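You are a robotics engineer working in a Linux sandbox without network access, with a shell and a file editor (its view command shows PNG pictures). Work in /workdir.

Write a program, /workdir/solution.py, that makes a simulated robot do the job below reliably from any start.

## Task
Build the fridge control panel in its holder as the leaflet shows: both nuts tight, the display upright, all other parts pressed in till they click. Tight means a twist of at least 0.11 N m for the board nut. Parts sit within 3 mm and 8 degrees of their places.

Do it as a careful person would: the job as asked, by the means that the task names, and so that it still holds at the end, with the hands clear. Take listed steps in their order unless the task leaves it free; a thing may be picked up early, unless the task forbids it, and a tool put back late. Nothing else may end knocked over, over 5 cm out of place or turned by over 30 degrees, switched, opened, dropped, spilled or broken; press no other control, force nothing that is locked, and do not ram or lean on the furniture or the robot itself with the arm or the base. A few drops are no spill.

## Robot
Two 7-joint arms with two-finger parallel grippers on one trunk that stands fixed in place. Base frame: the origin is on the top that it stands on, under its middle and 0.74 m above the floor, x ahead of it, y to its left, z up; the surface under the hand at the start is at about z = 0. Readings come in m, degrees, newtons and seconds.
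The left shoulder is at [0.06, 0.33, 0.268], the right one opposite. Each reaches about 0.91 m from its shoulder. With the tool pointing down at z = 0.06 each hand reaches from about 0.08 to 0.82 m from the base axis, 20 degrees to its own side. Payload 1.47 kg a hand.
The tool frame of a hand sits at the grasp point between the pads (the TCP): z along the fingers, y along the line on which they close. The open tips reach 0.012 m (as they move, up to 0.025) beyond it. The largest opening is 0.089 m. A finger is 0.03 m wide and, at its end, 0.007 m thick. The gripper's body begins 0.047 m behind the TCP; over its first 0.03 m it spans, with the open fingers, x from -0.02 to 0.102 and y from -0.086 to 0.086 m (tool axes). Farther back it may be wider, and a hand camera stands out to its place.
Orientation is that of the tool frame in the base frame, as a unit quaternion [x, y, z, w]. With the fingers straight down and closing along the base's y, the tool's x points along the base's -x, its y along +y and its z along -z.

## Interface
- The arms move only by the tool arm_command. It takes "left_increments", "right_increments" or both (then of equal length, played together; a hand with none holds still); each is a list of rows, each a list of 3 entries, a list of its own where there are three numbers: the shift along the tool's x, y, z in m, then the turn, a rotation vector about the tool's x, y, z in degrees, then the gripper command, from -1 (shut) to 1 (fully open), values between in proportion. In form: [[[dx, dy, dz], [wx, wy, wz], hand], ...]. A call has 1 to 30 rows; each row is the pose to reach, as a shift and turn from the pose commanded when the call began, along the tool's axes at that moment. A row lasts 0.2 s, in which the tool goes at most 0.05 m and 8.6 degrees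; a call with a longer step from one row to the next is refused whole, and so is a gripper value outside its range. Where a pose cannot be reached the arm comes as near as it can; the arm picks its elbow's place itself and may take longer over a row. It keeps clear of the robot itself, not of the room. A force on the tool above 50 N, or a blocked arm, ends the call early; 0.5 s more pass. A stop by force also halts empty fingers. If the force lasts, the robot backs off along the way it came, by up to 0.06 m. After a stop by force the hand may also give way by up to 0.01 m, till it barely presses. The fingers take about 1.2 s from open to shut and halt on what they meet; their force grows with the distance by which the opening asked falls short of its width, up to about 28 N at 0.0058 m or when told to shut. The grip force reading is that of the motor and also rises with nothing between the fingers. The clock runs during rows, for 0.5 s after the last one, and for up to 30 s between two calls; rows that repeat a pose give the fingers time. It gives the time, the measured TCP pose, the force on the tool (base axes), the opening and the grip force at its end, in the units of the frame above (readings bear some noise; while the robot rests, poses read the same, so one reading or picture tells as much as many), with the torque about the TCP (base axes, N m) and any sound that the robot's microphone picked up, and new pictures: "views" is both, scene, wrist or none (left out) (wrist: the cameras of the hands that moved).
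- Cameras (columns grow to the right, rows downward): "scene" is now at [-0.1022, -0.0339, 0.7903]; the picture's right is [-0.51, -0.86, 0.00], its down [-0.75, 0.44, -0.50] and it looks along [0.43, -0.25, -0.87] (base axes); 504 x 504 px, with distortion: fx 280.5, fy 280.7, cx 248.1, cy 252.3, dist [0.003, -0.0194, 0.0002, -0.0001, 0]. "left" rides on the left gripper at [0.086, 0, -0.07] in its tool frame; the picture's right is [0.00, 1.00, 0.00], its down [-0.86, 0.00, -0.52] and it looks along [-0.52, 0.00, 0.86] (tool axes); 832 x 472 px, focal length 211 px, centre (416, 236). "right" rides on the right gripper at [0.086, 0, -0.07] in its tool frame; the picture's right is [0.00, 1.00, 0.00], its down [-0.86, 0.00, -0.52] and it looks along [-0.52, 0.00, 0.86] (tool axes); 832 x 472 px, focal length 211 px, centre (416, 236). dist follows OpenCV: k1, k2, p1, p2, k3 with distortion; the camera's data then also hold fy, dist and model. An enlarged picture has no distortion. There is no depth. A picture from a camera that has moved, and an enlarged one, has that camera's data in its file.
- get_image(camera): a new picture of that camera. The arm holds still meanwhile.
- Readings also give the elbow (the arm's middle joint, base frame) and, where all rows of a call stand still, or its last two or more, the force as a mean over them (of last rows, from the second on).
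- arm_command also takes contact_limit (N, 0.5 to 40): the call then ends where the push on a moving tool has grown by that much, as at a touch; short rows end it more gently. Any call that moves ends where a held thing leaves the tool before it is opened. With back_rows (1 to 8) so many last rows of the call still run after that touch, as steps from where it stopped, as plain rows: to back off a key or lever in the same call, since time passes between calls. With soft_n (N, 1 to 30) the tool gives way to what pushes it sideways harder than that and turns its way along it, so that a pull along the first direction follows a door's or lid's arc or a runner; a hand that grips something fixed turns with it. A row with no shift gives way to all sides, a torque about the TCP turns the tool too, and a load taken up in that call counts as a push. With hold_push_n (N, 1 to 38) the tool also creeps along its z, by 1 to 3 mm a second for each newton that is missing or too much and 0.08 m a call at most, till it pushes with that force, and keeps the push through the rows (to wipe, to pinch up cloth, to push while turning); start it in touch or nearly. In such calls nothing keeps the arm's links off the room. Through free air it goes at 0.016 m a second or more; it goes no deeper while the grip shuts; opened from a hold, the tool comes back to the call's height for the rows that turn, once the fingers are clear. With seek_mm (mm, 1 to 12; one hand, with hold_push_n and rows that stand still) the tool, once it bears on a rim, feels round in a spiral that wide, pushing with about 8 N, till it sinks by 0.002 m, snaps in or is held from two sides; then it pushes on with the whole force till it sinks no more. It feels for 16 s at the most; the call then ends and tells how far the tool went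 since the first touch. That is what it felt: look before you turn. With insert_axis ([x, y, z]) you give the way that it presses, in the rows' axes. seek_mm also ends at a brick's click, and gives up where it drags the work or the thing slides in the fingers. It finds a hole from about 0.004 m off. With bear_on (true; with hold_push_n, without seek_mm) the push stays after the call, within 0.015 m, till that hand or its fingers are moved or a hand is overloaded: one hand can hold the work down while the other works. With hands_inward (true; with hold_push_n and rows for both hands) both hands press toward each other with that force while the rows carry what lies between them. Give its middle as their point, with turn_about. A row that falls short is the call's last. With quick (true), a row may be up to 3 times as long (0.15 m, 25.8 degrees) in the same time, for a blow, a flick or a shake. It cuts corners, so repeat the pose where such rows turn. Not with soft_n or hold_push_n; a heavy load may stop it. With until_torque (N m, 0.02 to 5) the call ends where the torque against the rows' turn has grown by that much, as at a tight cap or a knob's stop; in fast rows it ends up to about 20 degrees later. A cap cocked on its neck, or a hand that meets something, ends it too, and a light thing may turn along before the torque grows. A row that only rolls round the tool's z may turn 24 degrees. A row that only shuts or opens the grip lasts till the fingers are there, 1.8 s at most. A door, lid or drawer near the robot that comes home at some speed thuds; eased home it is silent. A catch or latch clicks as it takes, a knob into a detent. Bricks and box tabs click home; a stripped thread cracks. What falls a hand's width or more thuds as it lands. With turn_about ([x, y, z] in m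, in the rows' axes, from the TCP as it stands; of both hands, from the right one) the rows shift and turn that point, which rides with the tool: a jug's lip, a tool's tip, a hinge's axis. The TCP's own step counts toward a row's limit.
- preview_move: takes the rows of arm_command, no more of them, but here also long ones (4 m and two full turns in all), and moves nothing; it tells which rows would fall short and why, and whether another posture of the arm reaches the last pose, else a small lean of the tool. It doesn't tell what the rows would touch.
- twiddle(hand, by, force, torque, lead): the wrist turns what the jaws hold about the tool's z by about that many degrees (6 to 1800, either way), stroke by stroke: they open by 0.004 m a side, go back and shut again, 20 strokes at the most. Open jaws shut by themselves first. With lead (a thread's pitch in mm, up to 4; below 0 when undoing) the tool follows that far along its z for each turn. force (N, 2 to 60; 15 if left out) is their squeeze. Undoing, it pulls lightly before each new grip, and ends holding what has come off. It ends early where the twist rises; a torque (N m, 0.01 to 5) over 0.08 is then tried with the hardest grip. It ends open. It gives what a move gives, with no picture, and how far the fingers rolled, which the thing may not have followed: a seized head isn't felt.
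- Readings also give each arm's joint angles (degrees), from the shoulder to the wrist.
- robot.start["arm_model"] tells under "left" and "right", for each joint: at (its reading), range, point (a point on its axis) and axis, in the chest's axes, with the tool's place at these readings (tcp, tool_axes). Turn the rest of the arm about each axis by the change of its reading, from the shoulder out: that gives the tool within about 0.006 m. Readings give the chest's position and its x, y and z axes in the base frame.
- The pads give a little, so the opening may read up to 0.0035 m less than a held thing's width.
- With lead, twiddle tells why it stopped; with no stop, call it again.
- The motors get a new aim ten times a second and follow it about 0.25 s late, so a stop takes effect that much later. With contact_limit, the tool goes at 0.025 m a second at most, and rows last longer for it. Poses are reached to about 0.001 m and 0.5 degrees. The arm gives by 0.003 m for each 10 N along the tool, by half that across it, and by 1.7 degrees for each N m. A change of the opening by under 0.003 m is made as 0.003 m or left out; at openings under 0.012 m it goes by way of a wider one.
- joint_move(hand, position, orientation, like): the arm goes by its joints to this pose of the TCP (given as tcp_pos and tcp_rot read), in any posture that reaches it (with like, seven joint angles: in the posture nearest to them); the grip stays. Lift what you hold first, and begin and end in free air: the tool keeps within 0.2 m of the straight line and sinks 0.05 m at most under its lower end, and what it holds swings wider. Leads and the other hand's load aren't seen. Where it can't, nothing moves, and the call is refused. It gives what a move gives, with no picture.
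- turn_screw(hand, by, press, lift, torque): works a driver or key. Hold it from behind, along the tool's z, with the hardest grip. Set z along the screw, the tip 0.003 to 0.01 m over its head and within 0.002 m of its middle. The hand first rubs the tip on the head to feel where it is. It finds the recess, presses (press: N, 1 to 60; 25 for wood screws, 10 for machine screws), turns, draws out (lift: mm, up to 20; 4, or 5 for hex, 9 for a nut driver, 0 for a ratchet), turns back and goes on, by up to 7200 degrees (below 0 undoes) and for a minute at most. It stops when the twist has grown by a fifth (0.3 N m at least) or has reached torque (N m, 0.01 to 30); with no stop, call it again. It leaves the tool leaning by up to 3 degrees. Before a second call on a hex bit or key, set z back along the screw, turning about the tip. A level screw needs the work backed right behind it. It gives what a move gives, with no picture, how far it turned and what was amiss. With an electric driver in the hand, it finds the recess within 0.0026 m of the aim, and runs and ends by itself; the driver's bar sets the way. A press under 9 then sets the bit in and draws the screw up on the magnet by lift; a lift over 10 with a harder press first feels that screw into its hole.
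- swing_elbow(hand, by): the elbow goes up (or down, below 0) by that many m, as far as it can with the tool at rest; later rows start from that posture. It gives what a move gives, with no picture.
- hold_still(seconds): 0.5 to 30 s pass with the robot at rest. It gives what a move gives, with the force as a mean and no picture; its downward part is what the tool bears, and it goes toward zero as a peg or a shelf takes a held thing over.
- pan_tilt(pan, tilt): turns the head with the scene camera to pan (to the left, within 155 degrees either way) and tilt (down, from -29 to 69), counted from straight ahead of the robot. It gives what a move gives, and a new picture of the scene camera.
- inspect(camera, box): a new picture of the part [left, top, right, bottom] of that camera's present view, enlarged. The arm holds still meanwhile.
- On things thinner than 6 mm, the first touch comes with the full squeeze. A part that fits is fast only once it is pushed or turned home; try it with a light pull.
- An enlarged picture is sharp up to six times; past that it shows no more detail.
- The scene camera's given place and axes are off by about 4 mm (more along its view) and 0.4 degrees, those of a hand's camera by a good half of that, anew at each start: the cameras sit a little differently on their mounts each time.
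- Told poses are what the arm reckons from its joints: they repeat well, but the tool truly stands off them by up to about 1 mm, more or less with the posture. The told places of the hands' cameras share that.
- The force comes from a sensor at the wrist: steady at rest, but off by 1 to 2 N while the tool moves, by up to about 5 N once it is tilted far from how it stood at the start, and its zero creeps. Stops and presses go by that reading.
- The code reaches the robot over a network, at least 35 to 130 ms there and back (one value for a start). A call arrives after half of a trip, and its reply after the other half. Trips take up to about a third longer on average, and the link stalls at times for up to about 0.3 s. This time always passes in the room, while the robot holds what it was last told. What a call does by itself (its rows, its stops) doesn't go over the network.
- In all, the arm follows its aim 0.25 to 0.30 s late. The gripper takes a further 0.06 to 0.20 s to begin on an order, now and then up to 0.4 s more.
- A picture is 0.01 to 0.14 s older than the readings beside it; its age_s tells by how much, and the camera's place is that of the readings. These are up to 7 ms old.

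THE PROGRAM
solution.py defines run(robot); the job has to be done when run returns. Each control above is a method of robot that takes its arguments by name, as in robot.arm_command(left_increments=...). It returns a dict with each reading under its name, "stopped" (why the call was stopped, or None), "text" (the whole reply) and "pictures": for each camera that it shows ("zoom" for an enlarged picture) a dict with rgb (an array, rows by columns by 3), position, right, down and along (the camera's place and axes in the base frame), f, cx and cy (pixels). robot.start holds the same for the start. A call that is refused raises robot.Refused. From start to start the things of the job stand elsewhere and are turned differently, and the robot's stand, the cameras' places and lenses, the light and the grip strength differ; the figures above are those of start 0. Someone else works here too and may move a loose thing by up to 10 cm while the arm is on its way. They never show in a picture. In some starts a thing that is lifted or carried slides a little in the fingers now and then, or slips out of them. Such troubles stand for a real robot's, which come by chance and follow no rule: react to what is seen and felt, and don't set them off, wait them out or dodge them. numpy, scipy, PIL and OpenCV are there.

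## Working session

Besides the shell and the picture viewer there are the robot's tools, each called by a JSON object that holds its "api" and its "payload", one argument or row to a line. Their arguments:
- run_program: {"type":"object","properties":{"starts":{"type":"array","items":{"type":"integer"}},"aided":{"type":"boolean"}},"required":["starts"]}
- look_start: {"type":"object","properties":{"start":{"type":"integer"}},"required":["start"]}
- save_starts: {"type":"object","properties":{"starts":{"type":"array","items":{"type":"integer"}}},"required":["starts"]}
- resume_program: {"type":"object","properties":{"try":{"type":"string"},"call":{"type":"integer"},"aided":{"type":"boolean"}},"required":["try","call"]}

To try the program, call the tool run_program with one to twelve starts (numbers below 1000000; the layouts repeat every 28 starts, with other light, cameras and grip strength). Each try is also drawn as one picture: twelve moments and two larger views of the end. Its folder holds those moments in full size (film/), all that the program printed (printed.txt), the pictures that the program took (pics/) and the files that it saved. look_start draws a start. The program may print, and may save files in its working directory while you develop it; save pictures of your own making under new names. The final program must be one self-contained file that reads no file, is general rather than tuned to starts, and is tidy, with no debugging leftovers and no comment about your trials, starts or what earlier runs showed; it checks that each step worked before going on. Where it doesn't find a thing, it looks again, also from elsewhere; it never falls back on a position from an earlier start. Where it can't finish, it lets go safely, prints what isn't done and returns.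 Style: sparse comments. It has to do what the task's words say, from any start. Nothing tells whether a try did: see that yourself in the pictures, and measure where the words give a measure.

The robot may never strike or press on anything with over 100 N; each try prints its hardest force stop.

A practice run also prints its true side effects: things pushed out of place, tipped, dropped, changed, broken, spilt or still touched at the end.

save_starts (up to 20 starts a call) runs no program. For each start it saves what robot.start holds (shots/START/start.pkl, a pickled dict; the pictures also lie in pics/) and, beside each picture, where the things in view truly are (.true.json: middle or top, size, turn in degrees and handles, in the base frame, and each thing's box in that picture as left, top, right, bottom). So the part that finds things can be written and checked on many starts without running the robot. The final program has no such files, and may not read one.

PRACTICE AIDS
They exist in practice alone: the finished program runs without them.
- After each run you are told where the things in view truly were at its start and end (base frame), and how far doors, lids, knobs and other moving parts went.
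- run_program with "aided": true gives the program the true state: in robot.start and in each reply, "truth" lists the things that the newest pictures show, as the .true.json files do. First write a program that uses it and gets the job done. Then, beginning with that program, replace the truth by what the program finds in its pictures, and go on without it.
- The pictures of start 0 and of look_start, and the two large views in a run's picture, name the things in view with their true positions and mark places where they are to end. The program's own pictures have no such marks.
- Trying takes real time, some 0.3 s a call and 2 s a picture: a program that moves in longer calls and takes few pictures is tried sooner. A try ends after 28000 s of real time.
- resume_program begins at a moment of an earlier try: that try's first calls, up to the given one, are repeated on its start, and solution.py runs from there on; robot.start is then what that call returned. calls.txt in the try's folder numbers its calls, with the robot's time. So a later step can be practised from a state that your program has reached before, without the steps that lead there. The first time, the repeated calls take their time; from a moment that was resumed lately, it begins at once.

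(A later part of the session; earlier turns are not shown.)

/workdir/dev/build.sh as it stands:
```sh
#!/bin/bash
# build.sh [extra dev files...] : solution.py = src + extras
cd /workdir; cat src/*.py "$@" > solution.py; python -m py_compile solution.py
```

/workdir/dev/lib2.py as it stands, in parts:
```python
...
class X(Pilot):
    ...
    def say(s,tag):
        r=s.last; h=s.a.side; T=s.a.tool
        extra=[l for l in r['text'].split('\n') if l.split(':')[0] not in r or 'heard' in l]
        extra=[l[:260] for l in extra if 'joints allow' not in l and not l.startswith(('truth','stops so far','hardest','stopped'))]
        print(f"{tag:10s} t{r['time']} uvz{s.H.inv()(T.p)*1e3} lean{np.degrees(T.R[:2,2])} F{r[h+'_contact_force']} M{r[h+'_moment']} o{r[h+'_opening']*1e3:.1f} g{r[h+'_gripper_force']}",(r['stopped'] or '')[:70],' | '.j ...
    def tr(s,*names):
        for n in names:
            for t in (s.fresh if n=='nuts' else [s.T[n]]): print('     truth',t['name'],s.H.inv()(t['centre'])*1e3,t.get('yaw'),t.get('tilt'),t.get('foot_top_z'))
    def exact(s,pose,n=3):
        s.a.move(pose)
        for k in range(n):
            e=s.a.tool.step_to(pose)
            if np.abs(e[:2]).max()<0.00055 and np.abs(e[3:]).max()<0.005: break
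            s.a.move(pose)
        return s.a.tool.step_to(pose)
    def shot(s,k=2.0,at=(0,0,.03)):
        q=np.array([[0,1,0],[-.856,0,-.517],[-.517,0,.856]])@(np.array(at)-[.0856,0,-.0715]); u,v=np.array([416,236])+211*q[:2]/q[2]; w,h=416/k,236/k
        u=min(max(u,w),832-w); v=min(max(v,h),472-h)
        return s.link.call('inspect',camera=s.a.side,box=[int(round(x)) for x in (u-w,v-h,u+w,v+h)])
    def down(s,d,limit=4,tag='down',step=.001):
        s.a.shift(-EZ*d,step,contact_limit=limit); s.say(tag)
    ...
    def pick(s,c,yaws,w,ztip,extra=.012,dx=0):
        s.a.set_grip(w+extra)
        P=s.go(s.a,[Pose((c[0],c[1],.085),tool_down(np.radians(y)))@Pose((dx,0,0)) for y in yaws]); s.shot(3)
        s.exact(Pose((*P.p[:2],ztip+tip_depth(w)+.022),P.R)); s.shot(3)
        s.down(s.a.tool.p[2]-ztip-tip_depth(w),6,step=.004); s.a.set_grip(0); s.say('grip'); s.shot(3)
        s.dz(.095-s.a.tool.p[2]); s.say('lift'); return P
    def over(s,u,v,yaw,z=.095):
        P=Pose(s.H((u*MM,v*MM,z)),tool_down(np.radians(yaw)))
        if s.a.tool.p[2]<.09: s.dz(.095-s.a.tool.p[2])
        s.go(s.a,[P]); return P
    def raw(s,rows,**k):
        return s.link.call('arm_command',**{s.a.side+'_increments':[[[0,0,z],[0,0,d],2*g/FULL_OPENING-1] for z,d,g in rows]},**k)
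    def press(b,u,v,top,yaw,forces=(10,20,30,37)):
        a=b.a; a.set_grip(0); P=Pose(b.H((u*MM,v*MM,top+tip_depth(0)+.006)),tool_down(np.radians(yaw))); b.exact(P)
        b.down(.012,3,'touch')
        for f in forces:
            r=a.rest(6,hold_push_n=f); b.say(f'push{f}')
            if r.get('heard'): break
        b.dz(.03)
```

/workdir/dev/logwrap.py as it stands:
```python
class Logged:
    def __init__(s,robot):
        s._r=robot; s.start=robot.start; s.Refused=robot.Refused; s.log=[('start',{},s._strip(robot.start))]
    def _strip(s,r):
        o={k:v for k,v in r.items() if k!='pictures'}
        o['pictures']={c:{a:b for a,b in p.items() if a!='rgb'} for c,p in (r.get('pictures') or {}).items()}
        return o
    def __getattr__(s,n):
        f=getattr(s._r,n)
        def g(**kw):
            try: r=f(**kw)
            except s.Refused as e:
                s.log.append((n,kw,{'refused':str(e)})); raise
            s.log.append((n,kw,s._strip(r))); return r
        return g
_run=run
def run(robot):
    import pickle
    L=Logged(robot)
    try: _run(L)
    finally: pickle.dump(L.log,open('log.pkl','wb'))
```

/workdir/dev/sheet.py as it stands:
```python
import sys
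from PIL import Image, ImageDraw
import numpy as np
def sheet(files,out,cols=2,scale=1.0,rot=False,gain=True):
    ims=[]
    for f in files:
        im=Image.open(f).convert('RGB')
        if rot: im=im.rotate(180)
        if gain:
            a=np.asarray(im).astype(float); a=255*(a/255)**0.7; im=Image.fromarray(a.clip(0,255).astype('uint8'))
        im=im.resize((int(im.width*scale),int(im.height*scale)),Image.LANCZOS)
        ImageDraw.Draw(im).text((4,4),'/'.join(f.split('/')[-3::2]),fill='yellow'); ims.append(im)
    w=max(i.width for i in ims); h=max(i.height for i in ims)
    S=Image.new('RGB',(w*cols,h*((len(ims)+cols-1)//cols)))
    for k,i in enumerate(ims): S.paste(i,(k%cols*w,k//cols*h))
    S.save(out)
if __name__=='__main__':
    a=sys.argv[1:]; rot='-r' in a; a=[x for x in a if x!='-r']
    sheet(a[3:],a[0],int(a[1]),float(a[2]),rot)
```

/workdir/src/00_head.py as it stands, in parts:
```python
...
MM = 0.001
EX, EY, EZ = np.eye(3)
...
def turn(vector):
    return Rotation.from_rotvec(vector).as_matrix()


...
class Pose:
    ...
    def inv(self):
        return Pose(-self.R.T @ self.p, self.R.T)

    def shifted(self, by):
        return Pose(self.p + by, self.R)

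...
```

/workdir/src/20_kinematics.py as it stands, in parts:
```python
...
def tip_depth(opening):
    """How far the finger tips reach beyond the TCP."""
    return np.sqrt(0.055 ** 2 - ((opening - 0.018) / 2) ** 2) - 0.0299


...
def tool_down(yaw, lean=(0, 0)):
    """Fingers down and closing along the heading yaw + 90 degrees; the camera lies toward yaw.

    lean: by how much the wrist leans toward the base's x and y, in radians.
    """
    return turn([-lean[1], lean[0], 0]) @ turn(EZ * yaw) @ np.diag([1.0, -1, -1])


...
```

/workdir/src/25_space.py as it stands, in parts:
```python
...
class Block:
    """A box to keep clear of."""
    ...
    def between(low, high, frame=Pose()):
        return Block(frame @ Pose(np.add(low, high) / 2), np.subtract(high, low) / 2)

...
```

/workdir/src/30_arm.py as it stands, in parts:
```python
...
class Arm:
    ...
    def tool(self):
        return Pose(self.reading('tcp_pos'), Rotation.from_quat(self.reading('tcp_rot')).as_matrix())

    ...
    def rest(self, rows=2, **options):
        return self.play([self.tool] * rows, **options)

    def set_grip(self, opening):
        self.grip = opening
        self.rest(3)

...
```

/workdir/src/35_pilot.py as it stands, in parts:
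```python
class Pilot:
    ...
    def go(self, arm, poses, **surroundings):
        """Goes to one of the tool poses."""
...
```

```bash
cd /workdir; head -60 runs/015_start6/printed.txt | cut -c1-220; ls runs/015_start6/pics | grep png | tr '\n' ' '
```

```text
touch      t209.5 uvz[-62.8   3.   77. ] lean[ 0.1 -0.2] F[-0.3, -0.2, 0.5] M[0.02, -0.04, -0.01] o0.0 g22.7 stopped in row 6 (right hand): the force on the tool changed by as muc 
push10     t211.3 uvz[-63.6   4.4  76.9] lean[ 0.4 -0.2] F[-0.4, -2.0, 9.1] M[-0.15, 0.01, -0.01] o0.0 g22.7  
push20     t213.1 uvz[-65.1   7.5  76.6] lean[ 0.9 -0.2] F[2.2, -2.4, 19.6] M[-0.33, -0.03, 0.03] o0.0 g22.9  
push30     t214.9 uvz[-72.2  14.8  69.8] lean[2.2 0.7] F[13.2, 8.6, 19.7] M[-0.09, -0.24, 0.13] o0.0 g22.4  
push37     t216.7 uvz[-69.8  13.5  58.2] lean[1.5 0.4] F[4.1, -0.9, 36.4] M[-0.23, 0.09, 0.1] o0.0 g22.6  heard: pop
     truth relay [  34. -157.   10.] -63.0 90 [0.0, 0.02]
     truth circuit board [ 1.  1. 39.] -90.0 0 [0.026, 0.052]
     truth fuse [-98.   1.  38.] -90.0 14 [0.034, 0.042]
R [[-0.1 -1.   0. ]
 [-0.9  0.1  0.4]
 [-0.4  0.  -0.9]]
down       t228.1 uvz[-164.6   82.8   41.2] lean[ 2.8 24.2] F[-0.4, 0.0, 0.2] M[-0.02, -0.07, -0.05] o16.0 g0.1  
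grip       t229.9 uvz[-164.6   82.8   41.1] lean[ 2.8 24.1] F[-0.3, 0.0, 0.3] M[-0.02, -0.06, -0.04] o0.0 g23.1  
lift       t232.0 uvz[-164.4   83.   101.4] lean[ 2.9 24.2] F[-0.5, -0.2, 0.3] M[0.0, -0.07, -0.06] o0.0 g22.6  
     truth fuse [-98.   1.  38.] -90.0 14 [0.034, 0.042]
     truth fuse [-98.   1.  38.] -90.0 14 [0.034, 0.042]
in         t236.4 uvz[-100.2    2.    69.7] lean[ 0.1 24.1] F[-0.6, 0.1, 0.5] M[0.02, -0.08, -0.06] o0.0 g22.8 stopped in row 6 (right hand): the force on the tool changed by as muc 
     truth fuse [-98.   1.  38.] -90.0 14 [0.034, 0.042]
open       t238.1 uvz[-100.2    2.    69.7] lean[ 0.1 24.1] F[-0.4, -0.1, 0.0] M[0.01, -0.06, -0.06] o14.0 g0.1  
     truth fuse [-98.   1.  38.] -90.0 14 [0.034, 0.042]
touch      t246.1 uvz[-98.7   2.3  65.8] lean[ 0.1 -0. ] F[-0.4, -0.1, 0.6] M[-0.01, -0.04, -0.02] o0.0 g22.3 stopped in row 9 (right hand): the force on the tool changed by as muc 
push10     t247.9 uvz[-99.3   3.2  65.5] lean[0.2 0.1] F[-1.4, -2.2, 9.7] M[-0.07, -0.02, 0.0] o0.0 g22.0  
push20     t249.7 uvz[-99.7   3.6  65.5] lean[0.2 0.1] F[-4.3, -3.8, 19.4] M[-0.11, 0.07, -0.01] o0.0 g22.4  
push30     t251.5 uvz[-99.9   3.9  65.2] lean[0.2 0.1] F[-7.6, -7.6, 30.3] M[-0.17, 0.17, 0.0] o0.0 g21.8  
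push37     t253.3 uvz[-100.3    4.1   65.1] lean[ 0.2 -0. ] F[-9.3, -9.4, 36.0] M[-0.24, 0.25, -0.01] o0.0 g22.7  
     truth fuse [-100.    1.   38.] -90.0 27 [0.033, 0.042]
down       t265.1 uvz[88.5 81.9 27.7] lean[-0.2  0.6] F[-0.1, -0.2, 0.2] M[0.03, -0.02, -0.02] o32.0 g0.0  
grip       t266.7 uvz[88.4 81.8 27.6] lean[-0.2  0.6] F[-0.2, 0.0, 0.3] M[0.0, -0.03, -0.02] o19.6 g27.6  
lift       t268.8 uvz[87.9 81.2 95.2] lean[-0.2  0.6] F[-0.2, 0.0, -0.4] M[-0.01, -0.04, -0.01] o19.6 g28.1  
     truth board nut [-238.   28.    6.] -178.0 0 [0.0, 0.011]
     truth board nut [138.   0.  50.] -22.0 0 [0.044, 0.055]
     truth panel back plate [ 0.  1. 26.] -90.0 0 [0.012, 0.039]
nut on     t278.0 uvz[137.4   0.9  61.3] lean[0.2 0.3] F[-0.3, 0.0, 0.1] M[0.02, -0.08, -0.02] o19.3 g27.6 stopped in row 13 (right hand): the force on the tool changed by as mu 
     truth board nut [-238.   28.    6.] -178.0 0 [0.0, 0.011]
     truth board nut [138.   0.  39.] -22.0 0 [0.034, 0.045]
144        t283.6 uvz[137.6   1.   60.9] lean[0.1 0.3] F[-0.8, 0.1, 0.1] M[-0.03, -0.07, -0.03] o19.6 g28.3  
     truth board nut [-238.   28.    6.] -178.0 0 [0.0, 0.011]
     truth board nut [137.   0.  39.] -166.0 0 [0.033, 0.044]
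240        t287.8 uvz[137.7   0.8  60.9] lean[-0.   0.1] F[-0.5, 0.2, 0.1] M[-0.04, -0.08, -0.04] o20.0 g28.1  
336        t292.4 uvz[137.7   0.6  59.7] lean[0.1 0.3] F[-0.6, -0.4, 0.0] M[-0.04, -0.11, -0.04] o19.3 g27.8  
432        t297.2 uvz[137.5   0.7  59.8] lean[0.1 0.1] F[-0.1, -0.5, 0.0] M[0.04, -0.04, -0.04] o19.6 g28.5  
528        t301.6 uvz[137.7   0.3  59.5] lean[0.3 0.2] F[-0.1, 0.1, 0.0] M[-0.04, -0.04, -0.04] o20.0 g27.8  
     truth board nut [-238.   28.    6.] -178.0 0 [0.0, 0.011]
     truth board nut [137.   0.  38.] 170.0 0 [0.033, 0.044]
624        t306.0 uvz[137.9   0.4  59.7] lean[-0.   0.4] F[-0.4, -0.3, 0.4] M[-0.03, -0.08, -0.03] o19.3 g28.0  
720        t310.3 uvz[137.8   0.6  59.9] lean[0.1 0.1] F[-0.3, 0.0, 0.0] M[-0.01, -0.07, -0.02] o19.6 g28.7  
816        t314.8 uvz[137.6   0.7  58.4] lean[0.1 0.3] F[-0.2, -0.1, 0.1] M[-0.03, -0.1, -0.03] o20.0 g27.8  
912        t319.4 uvz[137.7   0.9  58.5] lean[0.  0.3] F[-0.2, 0.2, 0.0] M[-0.03, -0.06, -0.04] o19.3 g27.6  
     truth board nut [-238.   28.    6.] -178.0 0 [0.0, 0.011]
     truth board nut [137.   0.  37.] 146.0 0 [0.032, 0.043]
1008       t324.2 uvz[137.7   0.7  59.1] lean[0.1 0.3] F[-0.6, 0.4, -0.1] M[-0.03, -0.04, -0.04] o19.6 g28.5  
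1104       t328.7 uvz[137.7   0.9  58.8] lean[0.3 0.2] F[-0.4, 0.6, 0.1] M[-0.03, -0.12, -0.04] o20.0 g27.9  
1200       t333.4 uvz[137.8   0.7  58.6] lean[-0.1  0.2] F[-0.4, 0.2, 0.0] M[-0.04, -0.08, -0.04] o19.3 g27.9  
1296       t337.7 uvz[137.6   0.6  57.9] lean[0.2 0.2] F[-0.3, 0.2, 0.3] M[-0.04, -0.09, -0.04] o19.6 g28.3  
     truth board nut [-238.   28.    6.] -178.0 0 [0.0, 0.011]
     truth board nut [138.   0.  36.] 122.0 0 [0.031, 0.042]
1392       t341.9 uvz[137.9   0.1  57.8] lean[0.2 0.3] F[0.1, -1.6, -0.1] M[-0.08, -0.11, -0.05] o20.0 g27.9  
1488       t346.1 uvz[137.7   0.4  57.6] lean[0.1 0.3] F[0.4, -0.1, 0.0] M[0.02, -0.02, -0.05] o19.3 g28.0  
1584       t350.4 uvz[137.5   0.5  57.6] lean[0.1 0.1] F[0.1, -0.3, -0.1] M[0.03, -0.02, -0.05] o19.6 g28.5  
1680       t354.5 uvz[137.8   0.8  57.3] lean[0.1 0.1] F[-0.7, 0.1, -0.2] M[-0.07, -0.11, -0.05] o20.0 g28.0  
215_zoom.png 227_zoom.png 231_zoom.png 237_zoom.png 239_zoom.png 241_zoom.png 243_zoom.png 245_zoom.png 247_zoom.png 248_zoom.png 251_zoom.png 254_zoom.png 265_zoom.png 269_zoom.png 275_zoom.png 278_zoom.png 281_zoom.png 286_zoom.png 287_zoom.png 290_zoom.png 293_zoom.png 299_zoom.png 305_zoom.png 311_zoom.png 317_zoom.png 322_zoom.png 325_zoom.png 332_zoom.png 
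```

```bash
cd /workdir/runs/015_start6/pics; python /workdir/dev/sheet.py /tmp/s.png 2 0.9 215_zoom.png 227_zoom.png 237_zoom.png 251_zoom.png 254_zoom.png 265_zoom.png
```

```text
(no output)
```

View /tmp/s.png

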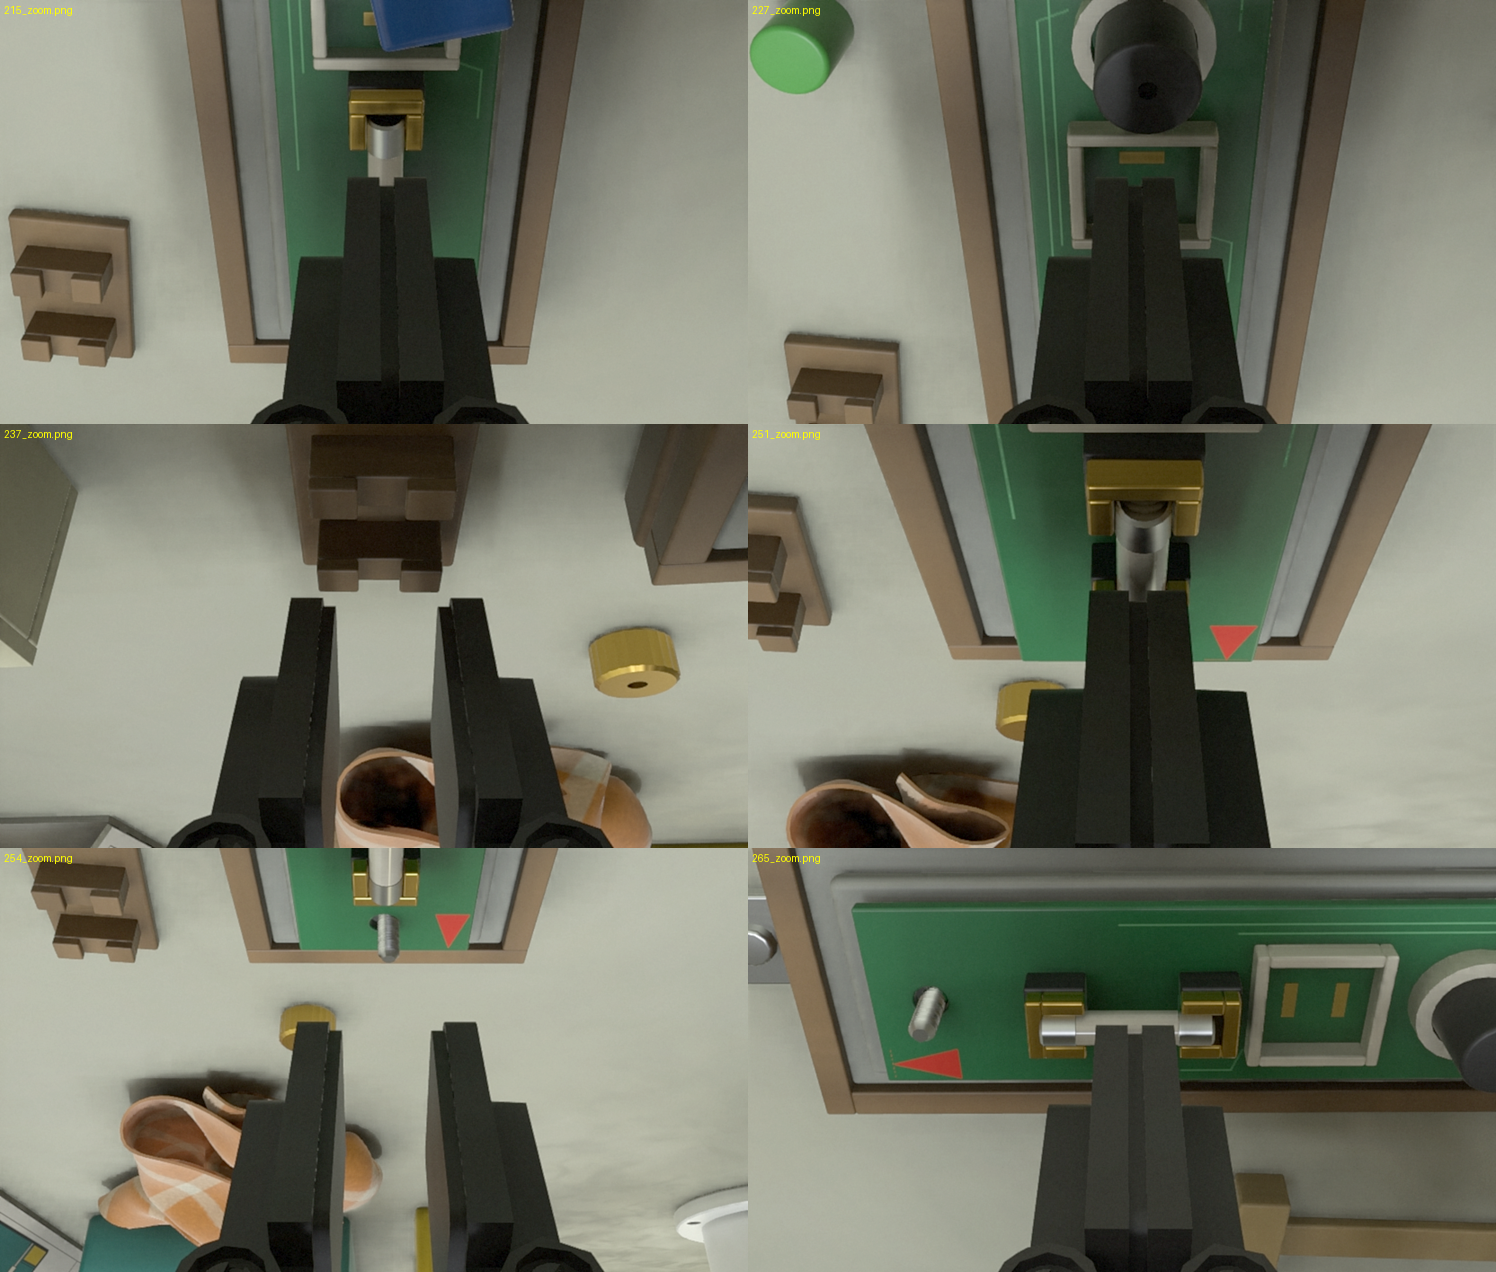

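```bash
cd /workdir
cd runs/006_start0/pics; ls | grep png | tr '\n' ' '; python /workdir/dev/sheet.py /tmp/s.png 2 0.9 ../../005_start0/pics/021_zoom.png 097_zoom.png 105_zoom.png 113_zoom.png ../../005_start0/pics/019_zoom.png 120_zoom.png
```

```text
000_left.png 000_right.png 000_scene.png 012_zoom.png 023_zoom.png 033_zoom.png 054_zoom.png 056_zoom.png 059_zoom.png 061_zoom.png 063_zoom.png 066_zoom.png 068_zoom.png 070_zoom.png 073_zoom.png 075_zoom.png 077_zoom.png 080_zoom.png 082_zoom.png 084_zoom.png 086_zoom.png 089_zoom.png 091_zoom.png 093_zoom.png 097_zoom.png 101_zoom.png 105_zoom.png 109_zoom.png 113_zoom.png 116_zoom.png 120_zoom.png 123_zoom.png 126_zoom.png 128_zoom.png 130_zoom.png 135_zoom.png 137_zoom.png 
```

View /tmp/s.png

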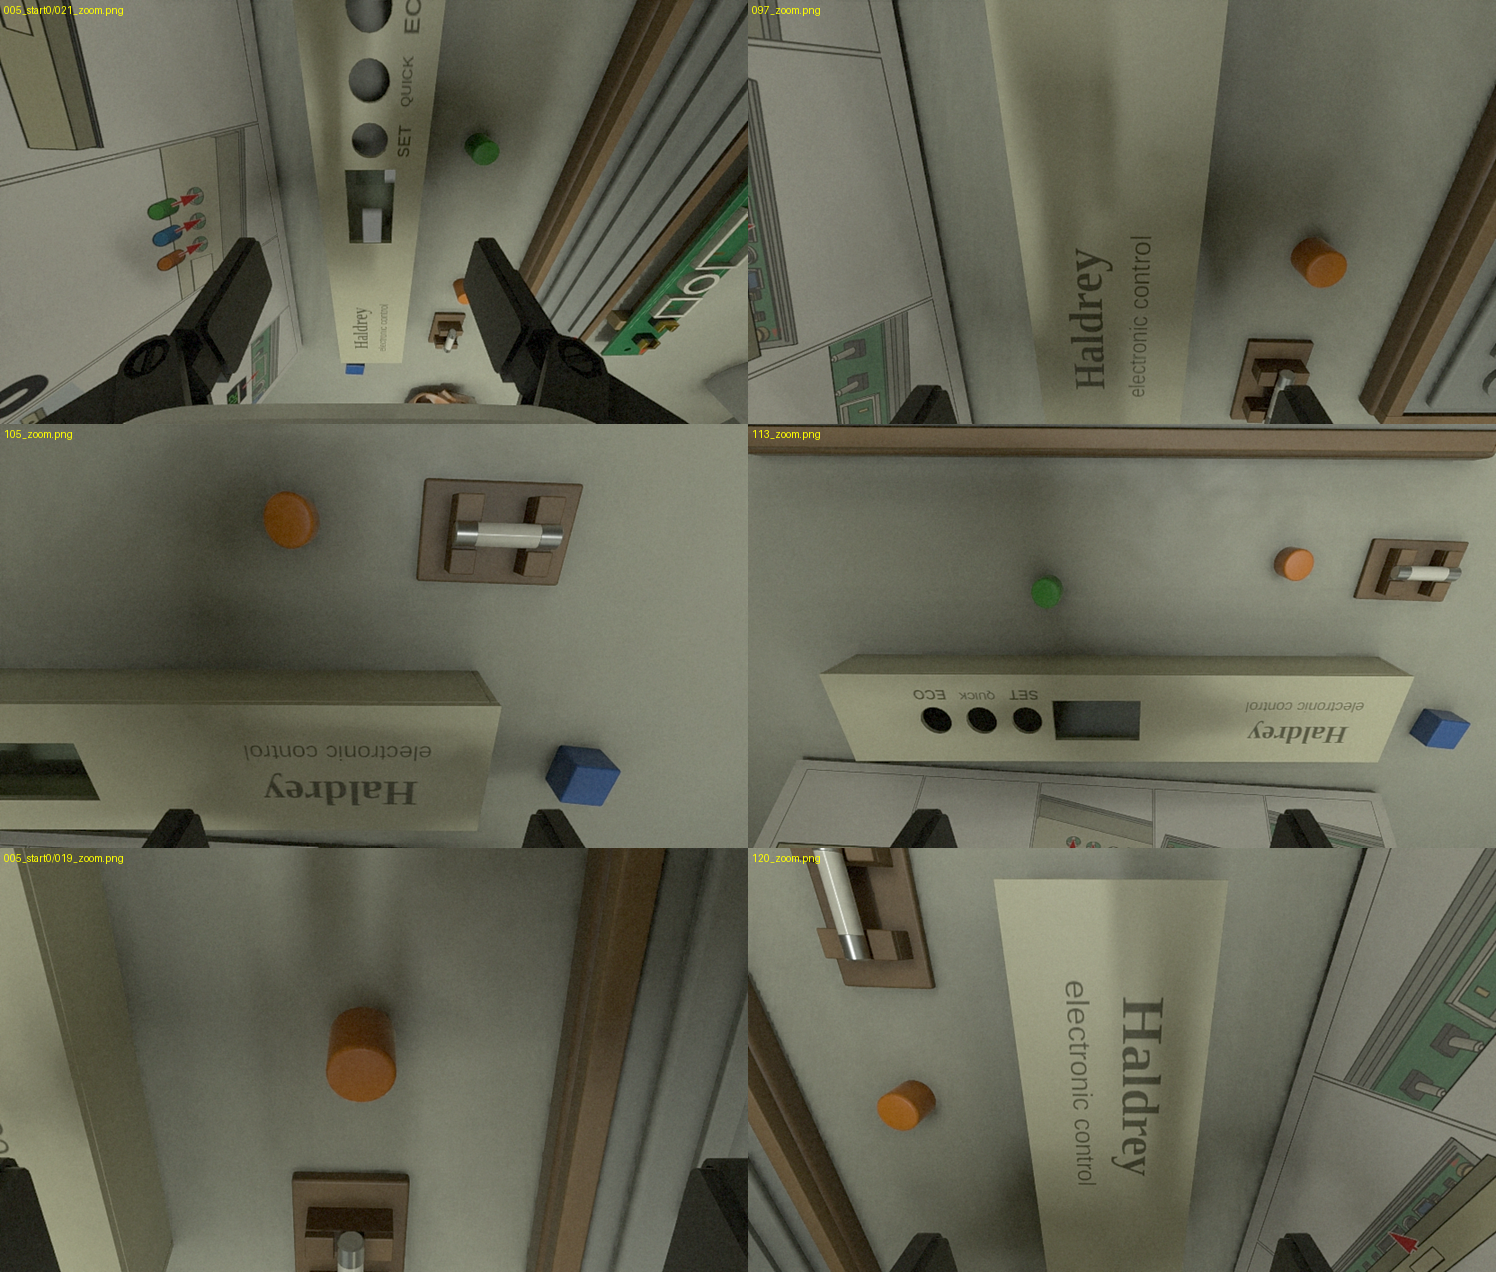

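```bash
cd /workdir; cat > dev/e9.py <<'E'

def run(robot):
    b=X(robot,-.165); a=b.a
    def uv(n): return b.H.inv()(b.T[n]['centre'])*1e3
    # fuse, leaning toward the camera
    a.set_grip(.016); lean=np.radians(25)
    def grasp(c,yaw,dip):
        R=tool_down(yaw)@turn(EY*lean)
        corner=np.array([.015,0,tip_depth(.006)])
        low=min([corner,corner*[-1,1,1]],key=lambda k:(R@k)[2])
        ax=np.array([np.cos(yaw),np.sin(yaw),0])
        return Pose(np.array(c)-EZ*dip-R@low+ax*0.003*np.sign(low[0]),R)
    G=grasp((.399,-.004,.015),np.radians(-97),.0035); print('R',G.R)
    b.go(a,[G.shifted(EZ*.05)]); b.shot(3); b.exact(G.shifted(EZ*.012)); b.shot(4)
    b.down(.012,4,'down',.002); b.shot(4); a.set_grip(0); b.say('grip'); b.shot(4); b.dz(.06); b.say('lift'); b.shot(4); b.tr('fuse')
    G=grasp(b.H((-.097,0,.038)),np.radians(-90),.0035)
    b.go(a,[G.shifted(EZ*.04)]); b.shot(3); b.exact(G.shifted(EZ*.012)); b.shot(2); b.shot(5); b.tr('fuse','circuit board')
    e=uv('circuit board')+[-98,0,0]-uv('fuse'); e[2]=0; print(e); b.exact(G.shifted(EZ*.012+b.H.R@e*MM)); b.shot(5); b.tr('fuse')
    b.down(.016,3,'in'); b.shot(5); b.tr('fuse')
    a.set_grip(.014); b.say('open'); b.dz(.035); b.shot(2); b.shot(4); b.tr('fuse')
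    f=uv('fuse'); b.over(f[0],f[1],0); b.shot(3); b.press(f[0],f[1],f[2]*MM+.003,0,(6,12,18,24,30,37)); b.shot(4); b.tr('fuse'); b.dz(.02)
    # far nut
    b.pick((.397,-.254),[-90,90,0,180],.02,.003); P=b.over(138,0,-90); b.shot(3)
    b.exact(Pose((*P.p[:2],.046+tip_depth(.02)),P.R)); b.shot(2); b.shot(5); b.tr('nuts','panel back plate')
    b.down(.015,3,'nut on'); b.shot(4); b.tr('nuts')
    b.raw([(0,24,0),(0,48,0),(0,48,0)]); tot=48; sunk=0; o=.026
    for k in range(30):
        dz=.001 if tot/360*.0008>sunk+.0005 and sunk<.0055 else 0; sunk+=dz
        r=b.raw([(0,0,o)]+[(dz,-24*i,o) for i in (1,2,3,4,4)]+[(dz,-96,0)]+[(dz,-96+24*i,0) for i in (1,2,3,4,4)],until_torque=.06); tot+=96
        if r['stopped']: b.say(f'{tot}'); b.shot(4); b.tr('nuts'); break
    def nut():
        b.shot(6); print('   nut',[(t['yaw'],t['foot_top_z']) for t in b.fresh if t['centre'][2]>.02],'tool yaw',round(np.degrees(a.tool.yaw),1))
    for q in (.08,.12,.16,.2,.25,.3,.4):
        b.raw([(0,0,o)]*2); b.exact(Pose(a.tool.p,tool_down(np.radians(-70)))); b.raw([(0,0,0)]*3); a.grip=0; b.say('regrip'); nut()
        b.raw([(0,2*i,0) for i in range(1,26)],until_torque=q); b.say(f'q{q}'); nut(); a.grip=o
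    a.set_grip(.03); b.dz(.05)
    # cover
    b.things={'all':[Block.between((0.1,-1,0),(.6,1,.052))]}
    b.pick((.48,-.165),[-90],.056,.022,.016); b.dz(.02); b.tr('panel cover')
    P=Pose(b.H((0,0,.115)),tool_down(-np.pi/2)); b.exact(P); b.shot(1); b.tr('panel cover','panel back plate')
    e=uv('panel back plate')-uv('panel cover'); e[2]=0; print(e)
    b.exact(Pose(b.H((e[0]*MM,e[1]*MM,.056+.022+tip_depth(.056))),P.R)); b.shot(1); b.shot(3); b.tr('panel cover')
    b.down(.045,4,'cover',.003); b.shot(2); b.tr('panel cover')
    for f in (8,14,20,26):
        r=a.rest(6,hold_push_n=f); b.say(f'hold{f}'); b.shot(5); b.tr('panel cover')
        if r.get('heard'): break
    b.raw([(-.002,0,0)]*2); a.set_grip(.07); b.dz(.04); b.shot(2); b.tr('panel cover')
    if not r.get('heard'):
        b.press(-30,0,b.T['panel cover']['foot_top_z'][1],-90); b.shot(2); b.tr('panel cover')
    b.dz(.02)
    for name,c,u in (('green key cap',(.382,-.121),104),('orange key cap',(.279,-.449),52)):
        b.things={}
        b.pick(c,[-90,90,0,180],.015,.009); b.dz(.01); P=Pose(b.H((u*MM,0,.105)),tool_down(-np.pi/2)); b.go(a,[P]); b.shot(2)
        b.exact(Pose((*P.p[:2],.058+.009+tip_depth(.015)),P.R)); b.shot(2); b.shot(5); b.tr(name,'circuit board')
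        e=uv('circuit board')+[u,0,0]-uv(name); e[2]=0; print(e); b.exact(a.tool.shifted(b.H.R@e*MM)); b.shot(5)
        b.down(.02,4,'cap'); b.shot(5); b.tr(name)
        for f in (8,14,20,26):
            r=a.rest(6,hold_push_n=f); b.say(f'hold{f}'); b.shot(5); b.tr(name)
            if r.get('heard'): break
        b.raw([(-.002,0,0)]*2); a.set_grip(.025); b.dz(.04); b.shot(3); b.tr(name)
E
dev/build.sh dev/model_const.py dev/lib2.py dev/e9.py dev/logwrap.py
```

```text
(no output)
```

{"api": "resume_program", "payload": {
  "try": "010_start6",
  "call": 29,
  "aided": true
}}

```text
start 6: the program crashed; ended at 331 s after 191 calls; force stops 0; side effects: none; picture: runs/016_start6/film.png
truly, at the start (base frame, m): circuit board middle [0.206, -0.202, 0.025], turned -93.0 degrees; board nut middle [0.343, 0.073, 0.006], turned -178.0 degrees; board nut middle [0.397, -0.254, 0.006], turned 67.0 degrees; fuse middle [0.399, -0.004, 0.015], turned -97.0 degrees; relay middle [0.301, 0.118, 0.009], turned -88.0 degrees; buzzer middle [0.413, -0.438, 0.009], turned -105.0 degrees; number display middle [0.217, 0.0, 0.009], turned -179.0 degrees; panel cover middle [0.48, -0.165, 0.017], turned -90.0 degrees; orange key cap middle [0.279, -0.449, 0.008], turned -87.0 degrees; blue key cap middle [0.127, -0.041, 0.008], turned -81.0 degrees; green key cap middle [0.382, -0.121, 0.008], turned 115.0 degrees; fuse rest middle [0.399, -0.004, 0.007], turned -97.0 degrees; panel back plate middle [0.315, -0.165, 0.026], turned -90.0 degrees; board rest middle [0.206, -0.202, 0.006], turned -93.0 degrees; leaflet middle [0.646, -0.198, 0.133], turned -85.0 degrees; dishcloth middle [0.391, 0.224, 0.016], its own corners [[0.37, 0.206, 0.001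], [0.388, 0.119, 0.009], [0.335, 0.232, 0.035], [0.481, 0.317, 0.001]], 32% lying open
truly, at the end (base frame, m): circuit board middle [0.315, -0.164, 0.039], turned -90.0 degrees; board nut middle [0.343, 0.073, 0.006], turned -178.0 degrees; board nut middle [0.316, -0.302, 0.034], turned -41.0 degrees; fuse middle [0.316, -0.066, 0.038], turned -90.0 degrees; relay middle [0.301, 0.118, 0.009], turned -88.0 degrees; number display middle [0.217, 0.0, 0.009], turned -179.0 degrees; panel cover middle [0.316, -0.164, 0.035], turned -90.0 degrees; orange key cap middle [0.279, -0.449, 0.008], turned -87.0 degrees; blue key cap middle [0.127, -0.041, 0.008], turned -81.0 degrees; green key cap middle [0.315, -0.268, 0.054], turned 115.0 degrees; panel back plate middle [0.316, -0.164, 0.026], turned -90.0 degrees; board rest middle [0.206, -0.202, 0.006], turned -93.0 degrees; fuse rest middle [0.399, -0.004, 0.007], turned -97.0 degrees; leaflet middle [0.646, -0.198, 0.133], turned -85.0 degrees; scouring block middle [0.265, 0.346, 0.039], turned 0.0 degrees; mist bottle middle [0.265, 0.417, 0.056], turned -90.0 degrees
d by as mu 
     truth panel cover [-1.  0. 36.] -90.0 0 [0.019, 0.053]
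hold8      t292.1 uvz[-1.   1.4 63.1] lean[0.1 0.2] F[-3.4, -2.7, 8.6] M[0.03, -0.04, 0.01] o56.0 g27.2  
     truth panel cover [-1.  1. 36.] -90.0 0 [0.019, 0.053]
hold14     t294.0 uvz[-1.2  1.6 63. ] lean[0.1 0.2] F[-3.8, -5.0, 13.7] M[0.0, 0.02, 0.01] o56.0 g27.3  
     truth panel cover [-1.  1. 36.] -90.0 0 [0.019, 0.053]
hold20     t295.9 uvz[-0.6  1.3 61.9] lean[0.1 0.2] F[-6.2, -7.0, 19.7] M[-0.01, 0.08, 0.03] o56.0 g27.4  heard: snap
     truth panel cover [-1.  1. 35.] -90.0 0 [0.018, 0.052]
     truth panel cover [-1.  1. 35.] -90.0 0 [0.018, 0.052]
down       t308.3 uvz[-43.6  66.5  37.1] lean[-0.1 -0.1] F[-0.2, -0.1, 0.1] M[0.0, -0.03, -0.02] o26.8 g0.6 stopped in row 6 (right hand): the force on the tool changed by as muc 
grip       t310.5 uvz[-43.7  66.7  37. ] lean[ 0.  -0.2] F[-0.1, -0.1, 0.0] M[0.02, -0.02, -0.02] o14.4 g28.0  
lift       t312.3 uvz[-44.2  66.2  95.5] lean[ 0.  -0.2] F[0.0, -0.2, -0.1] M[0.03, 0.0, -0.02] o14.4 g27.7  
     truth green key cap [104.  -1.  63.] 115.0 0 [0.055, 0.071]
     truth circuit board [-1.  0. 39.] -90.0 0 [0.026, 0.052]
[-1.  1.  0.]
cap        t323.0 uvz[103.    0.7  84. ] lean[ 0.2 -0.1] F[-0.4, -0.7, 0.7] M[0.02, -0.01, -0.02] o14.4 g28.3 stopped in row 11 (right hand): the force on the tool changed by as mu 
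     truth green key cap [103.   0.  55.] 115.0 0 [0.047, 0.063]
hold8      t324.9 uvz[103.3   0.7  82.9] lean[ 0.1 -0.2] F[-5.0, -4.1, 9.2] M[-0.06, 0.09, -0.03] o14.4 g27.4  heard: snap
     truth green key cap [103.   0.  54.] 115.0 1 [0.046, 0.062]
     truth green key cap [103.   0.  54.] 115.0 0 [0.046, 0.062]
Traceback (most recent call last):
  File "solution.py", line 890, in run
    try: _run(L)
         ~~~~^^^
  File "solution.py", line 863, in run
    b.pick(c,[-90,90,0,180],.015,.009); b.dz(.01); P=Pose(b.H((u*MM,0,.105)),tool_down(-np.pi/2)); b.go(a,[P]); b.shot(2)
    ~~~~~~^^^^^^^^^^^^^^^^^^^^^^^^^^^^
  File "solution.py", line 794, in pick
    P=s.go(s.a,[Pose((c[0],c[1],.085),tool_down(np.radians(y)))@Pose((dx,0,0)) for y in yaws]); s.shot(3)
  File "solution.py", line 745, in go
    raise Trouble(f'out of reach of the {arm.side} arm')
<run_path>.Trouble: out of reach of the right arm
```

```bash
cd /workdir; cat runs/016_start6/printed.txt | cut -c1-240 | head -75;  ls runs/016_start6/pics | grep png | tr '\n' ' '
```

```text
R [[-0.1 -1.  -0.1]
 [-0.9  0.1 -0.4]
 [ 0.4  0.  -0.9]]
down       t40.6 uvz[-160.9   83.9   40.4] lean[ -2.9 -23.8] F[0.1, 0.0, 0.1] M[-0.02, 0.01, 0.0] o16.0 g0.0  
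grip       t42.7 uvz[-160.9   83.9   40.3] lean[ -2.9 -23.8] F[0.1, 0.1, 0.0] M[-0.02, 0.02, 0.01] o6.5 g27.4  
lift       t44.8 uvz[-161.1   83.9  100.4] lean[ -3.  -23.8] F[-0.2, -0.3, 0.2] M[0.03, -0.02, 0.02] o6.5 g27.0  
     truth fuse [-161.   84.   75.] -97.0 9 [0.071, 0.079]
     truth fuse [-96.   0.  50.] -90.0 9 [0.046, 0.054]
     truth circuit board [ 1.  0. 39.] -90.0 0 [0.026, 0.052]
[-1. -0.  0.]
     truth fuse [-98.   0.  50.] -90.0 9 [0.046, 0.054]
in         t51.9 uvz[-98.1   0.5  66.9] lean[ -0.2 -24.1] F[-0.2, -0.1, 0.3] M[0.01, -0.02, 0.03] o6.5 g27.3 stopped in row 11 (right hand): the force on the tool changed by as mu 
     truth fuse [-98.   0.  42.] -90.0 9 [0.038, 0.046]
open       t53.6 uvz[-98.1   0.5  66.9] lean[ -0.2 -24.1] F[-0.1, -0.3, 0.1] M[0.03, -0.01, 0.02] o14.0 g0.0  
     truth fuse [-98.   0.  42.] -90.0 9 [0.038, 0.046]
touch      t65.0 uvz[-98.6  -0.5  70.1] lean[0. 0.] F[-0.2, -0.2, 0.1] M[0.03, -0.03, 0.0] o0.0 g23.0 stopped in row 7 (right hand): the force on the tool changed by as muc 
push6      t66.8 uvz[-99.5   0.7  69.3] lean[0.1 0.1] F[-1.2, -0.1, 4.7] M[0.0, 0.01, -0.02] o0.0 g22.1  
push12     t68.6 uvz[-99.6   1.8  68.2] lean[-0.1  0.1] F[-1.4, -2.3, 13.1] M[-0.06, 0.03, 0.0] o0.0 g21.5  
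push18     t70.4 uvz[-99.9   2.5  65.9] lean[0.  0.1] F[-1.8, -5.0, 17.9] M[-0.11, 0.01, 0.02] o0.0 g22.4  heard: snap
     truth fuse [-99.   0.  38.] -90.0 14 [0.034, 0.042]
down       t80.0 uvz[89.1 82.  28.4] lean[-0.1 -0. ] F[-0.2, -0.1, 0.2] M[0.01, -0.03, 0.0] o32.0 g0.1  
grip       t81.8 uvz[89.1 82.  28.2] lean[-0.1 -0. ] F[-0.2, -0.2, 0.2] M[0.02, -0.02, -0.01] o19.3 g28.0  
lift       t83.8 uvz[89.5 81.5 95. ] lean[-0.1 -0. ] F[0.0, -0.3, -0.3] M[0.04, 0.0, 0.0] o19.3 g28.2  
     truth board nut [-238.   28.    6.] -178.0 0 [0.0, 0.011]
     truth board nut [139.  -1.  48.] -23.0 0 [0.043, 0.054]
     truth panel back plate [ 0.  0. 26.] -90.0 0 [0.012, 0.039]
nut on     t90.6 uvz[137.6   0.3  61.7] lean[0.1 0.1] F[-0.3, -0.2, 0.4] M[0.05, -0.08, 0.0] o19.3 g27.9 stopped in row 13 (right hand): the force on the tool changed by as mu 
     truth board nut [-238.   28.    6.] -178.0 0 [0.0, 0.011]
     truth board nut [138.   0.  39.] -22.0 0 [0.034, 0.045]
1968       t180.9 uvz[137.6   0.4  57.1] lean[-0.3  0.1] F[-0.1, -0.2, 0.6] M[0.02, -0.03, 0.01] o20.0 g28.0 stopped in row 12 (right hand): the torque grew by the amount asked; t 
     truth board nut [-238.   28.    6.] -178.0 0 [0.0, 0.011]
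     truth board nut [138.   0.  35.] -177.0 0 [0.029, 0.04]
regrip     t186.6 uvz[137.5   0.2  57.3] lean[ 0.  -0.2] F[-0.5, 0.1, 0.7] M[-0.01, 0.04, -0.02] o20.0 g28.3  
   nut [(-126.0, [0.03, 0.041])] tool yaw -69.8
q0.08      t192.2 uvz[137.7   0.2  57.1] lean[0.1 0.1] F[-0.3, 0.0, 0.2] M[-0.02, -0.04, -0.01] o20.0 g27.2  
   nut [(-176.0, [0.029, 0.04])] tool yaw -119.9
regrip     t197.5 uvz[137.5   0.5  57. ] lean[ 0.1 -0.1] F[0.0, 0.0, 0.2] M[0.02, -0.05, 0.0] o19.3 g28.4  
   nut [(-176.0, [0.029, 0.04])] tool yaw -69.8
q0.12      t203.2 uvz[137.6   0.7  56.9] lean[0.1 0.1] F[-0.3, -0.4, 0.2] M[0.03, -0.06, -0.02] o19.3 g27.6  
   nut [(134.0, [0.029, 0.04])] tool yaw -119.9
regrip     t208.2 uvz[137.6   0.8  57.5] lean[ 0.1 -0.1] F[0.0, -0.1, 0.2] M[0.02, -0.03, -0.01] o20.0 g28.1  
   nut [(134.0, [0.029, 0.04])] tool yaw -70.0
q0.16      t213.9 uvz[137.7   0.9  57.3] lean[0. 0.] F[-0.2, 0.3, 0.3] M[-0.01, -0.03, -0.02] o20.0 g27.4  
   nut [(84.0, [0.029, 0.04])] tool yaw -120.2
regrip     t219.4 uvz[137.6   0.5  57.1] lean[ 0.2 -0.1] F[-0.2, -0.1, 0.4] M[0.02, -0.03, 0.0] o19.6 g28.2  
   nut [(84.0, [0.029, 0.04])] tool yaw -69.8
q0.2       t225.0 uvz[137.7   0.6  57. ] lean[ 0.1 -0.1] F[-0.5, 0.1, 0.5] M[-0.01, -0.05, -0.01] o19.6 g28.0  
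   nut [(34.0, [0.029, 0.04])] tool yaw -120.0
regrip     t232.5 uvz[137.2   0.   56.8] lean[-0.2  0.3] F[-0.8, 0.1, 0.2] M[0.01, -0.09, -0.03] o19.3 g28.0  
   nut [(34.0, [0.029, 0.04])] tool yaw -70.3
q0.25      t238.1 uvz[137.1   0.8  56.8] lean[0. 0.] F[-0.2, -0.2, 0.5] M[0.01, -0.04, 0.03] o19.3 g27.9  
   nut [(-15.0, [0.029, 0.04])] tool yaw -120.3
regrip     t244.2 uvz[136.9   0.6  57.4] lean[0.2 0. ] F[-0.2, -0.2, 0.3] M[0.03, -0.03, -0.01] o20.0 g28.0  
   nut [(-15.0, [0.029, 0.04])] tool yaw -70.0
q0.3       t251.6 uvz[137.1   0.7  57.3] lean[ 0.1 -0.2] F[-0.5, -0.1, 0.6] M[0.0, -0.01, 0.01] o19.3 g27.6 stopped in row 22 (right hand): the torque grew by the amount asked; t 
   nut [(-34.0, [0.029, 0.04])] tool yaw -110.1
regrip     t256.4 uvz[137.1   0.8  57.1] lean[-0.1 -0.3] F[-0.6, 0.6, 0.3] M[-0.06, -0.05, -0.01] o19.3 g28.0  
   nut [(-34.0, [0.029, 0.04])] tool yaw -70.0
q0.4       t264.1 uvz[136.8   0.5  56.7] lean[ 0.2 -0. ] F[-0.4, 0.1, 0.0] M[-0.04, -0.07, 0.14] o19.6 g27.7  
   nut [(-41.0, [0.029, 0.04])] tool yaw -119.9
down       t276.9 uvz[  0.3 164.6  43.3] lean[-0.1 -0.1] F[-0.1, 0.0, 0.0] M[0.0, -0.02, -0.02] o72.0 g0.1  
grip       t278.6 uvz[  0.9 164.7  44.1] lean[0.1 0.2] F[-0.9, -0.4, 0.3] M[0.21, -0.1, 0.03] o56.0 g27.7  
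lift       t280.5 uvz[  0.8 164.6  94.5] lean[0.1 0.2] F[-0.4, -0.2, -0.9] M[0.02, -0.05, -0.02] o56.0 g27.6  
     truth panel cover [  0. 164.  88.] -90.0 0 [0.071, 0.105]
     truth panel cover [ 0. -1. 89.] -90.0 0 [0.071, 0.107]
     truth panel back plate [-1.  0. 26.] -90.0 0 [0.012, 0.039]
[-1.  1.  0.]
     truth panel cover [-1.  1. 72.] -90.0 0 [0.055, 0.089]
cover      t290.3 uvz[-0.9  1.1 63.2] lean[0.1 0.2] F[-0.7, -1.2, 0.8] M[0.08, -0.09, 0.0] o56.0 g27.5 stopped in row 15 (right hand): the force on the tool changed by as mu 
     truth panel cover [-1.  0. 36.] -90.0 0 [0.019, 0.053]
hold8      t292.1 uvz[-1.   1.4 63.1] lean[0.1 0.2] F[-3.4, -2.7, 8.6] M[0.03, -0.04, 0.01] o56.0 g27.2  
     truth panel cover [-1.  1. 36.] -90.0 0 [0.019, 0.053]
hold14     t294.0 uvz[-1.2  1.6 63. ] lean[0.1 0.2] F[-3.8, -5.0, 13.7] M[0.0, 0.02, 0.01] o56.0 g27.3  
     truth panel cover [-1.  1. 36.] -90.0 0 [0.019, 0.053]
hold20     t295.9 uvz[-0.6  1.3 61.9] lean[0.1 0.2] F[-6.2, -7.0, 19.7] M[-0.01, 0.08, 0.03] o56.0 g27.4  heard: snap
036_zoom.png 040_zoom.png 043_zoom.png 045_zoom.png 047_zoom.png 050_zoom.png 052_zoom.png 054_zoom.png 055_zoom.png 058_zoom.png 061_zoom.png 064_zoom.png 065_zoom.png 069_zoom.png 081_zoom.png 086_zoom.png 089_zoom.png 093_zoom.png 097_zoom.png 099_zoom.png 100_zoom.png 102_zoom.png 134_zoom.png 140_zoom.png 143_zoom.png 147_zoom.png 150_zoom.png 154_zoom.png 157_zoom.png 161_zoom.png 163_zoom.png 171_zoom.png 173_zoom.png 179_zoom.png 181_zoom.png 186_zoom.png 188_zoom.png 195_zoom.png 200_zoom.png 203_zoom.png 209_zoom.png 212_zoom.png 213_zoom.png 215_zoom.png 217_zoom.png 219_zoom.png 221_zoom.png 226_zoom.png 230_zoom.png 232_zoom.png 235_zoom.png 241_zoom.png 245_zoom.png 246_zoom.png 248_zoom.png 250_zoom.png 252_zoom.png 256_zoom.png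 
```

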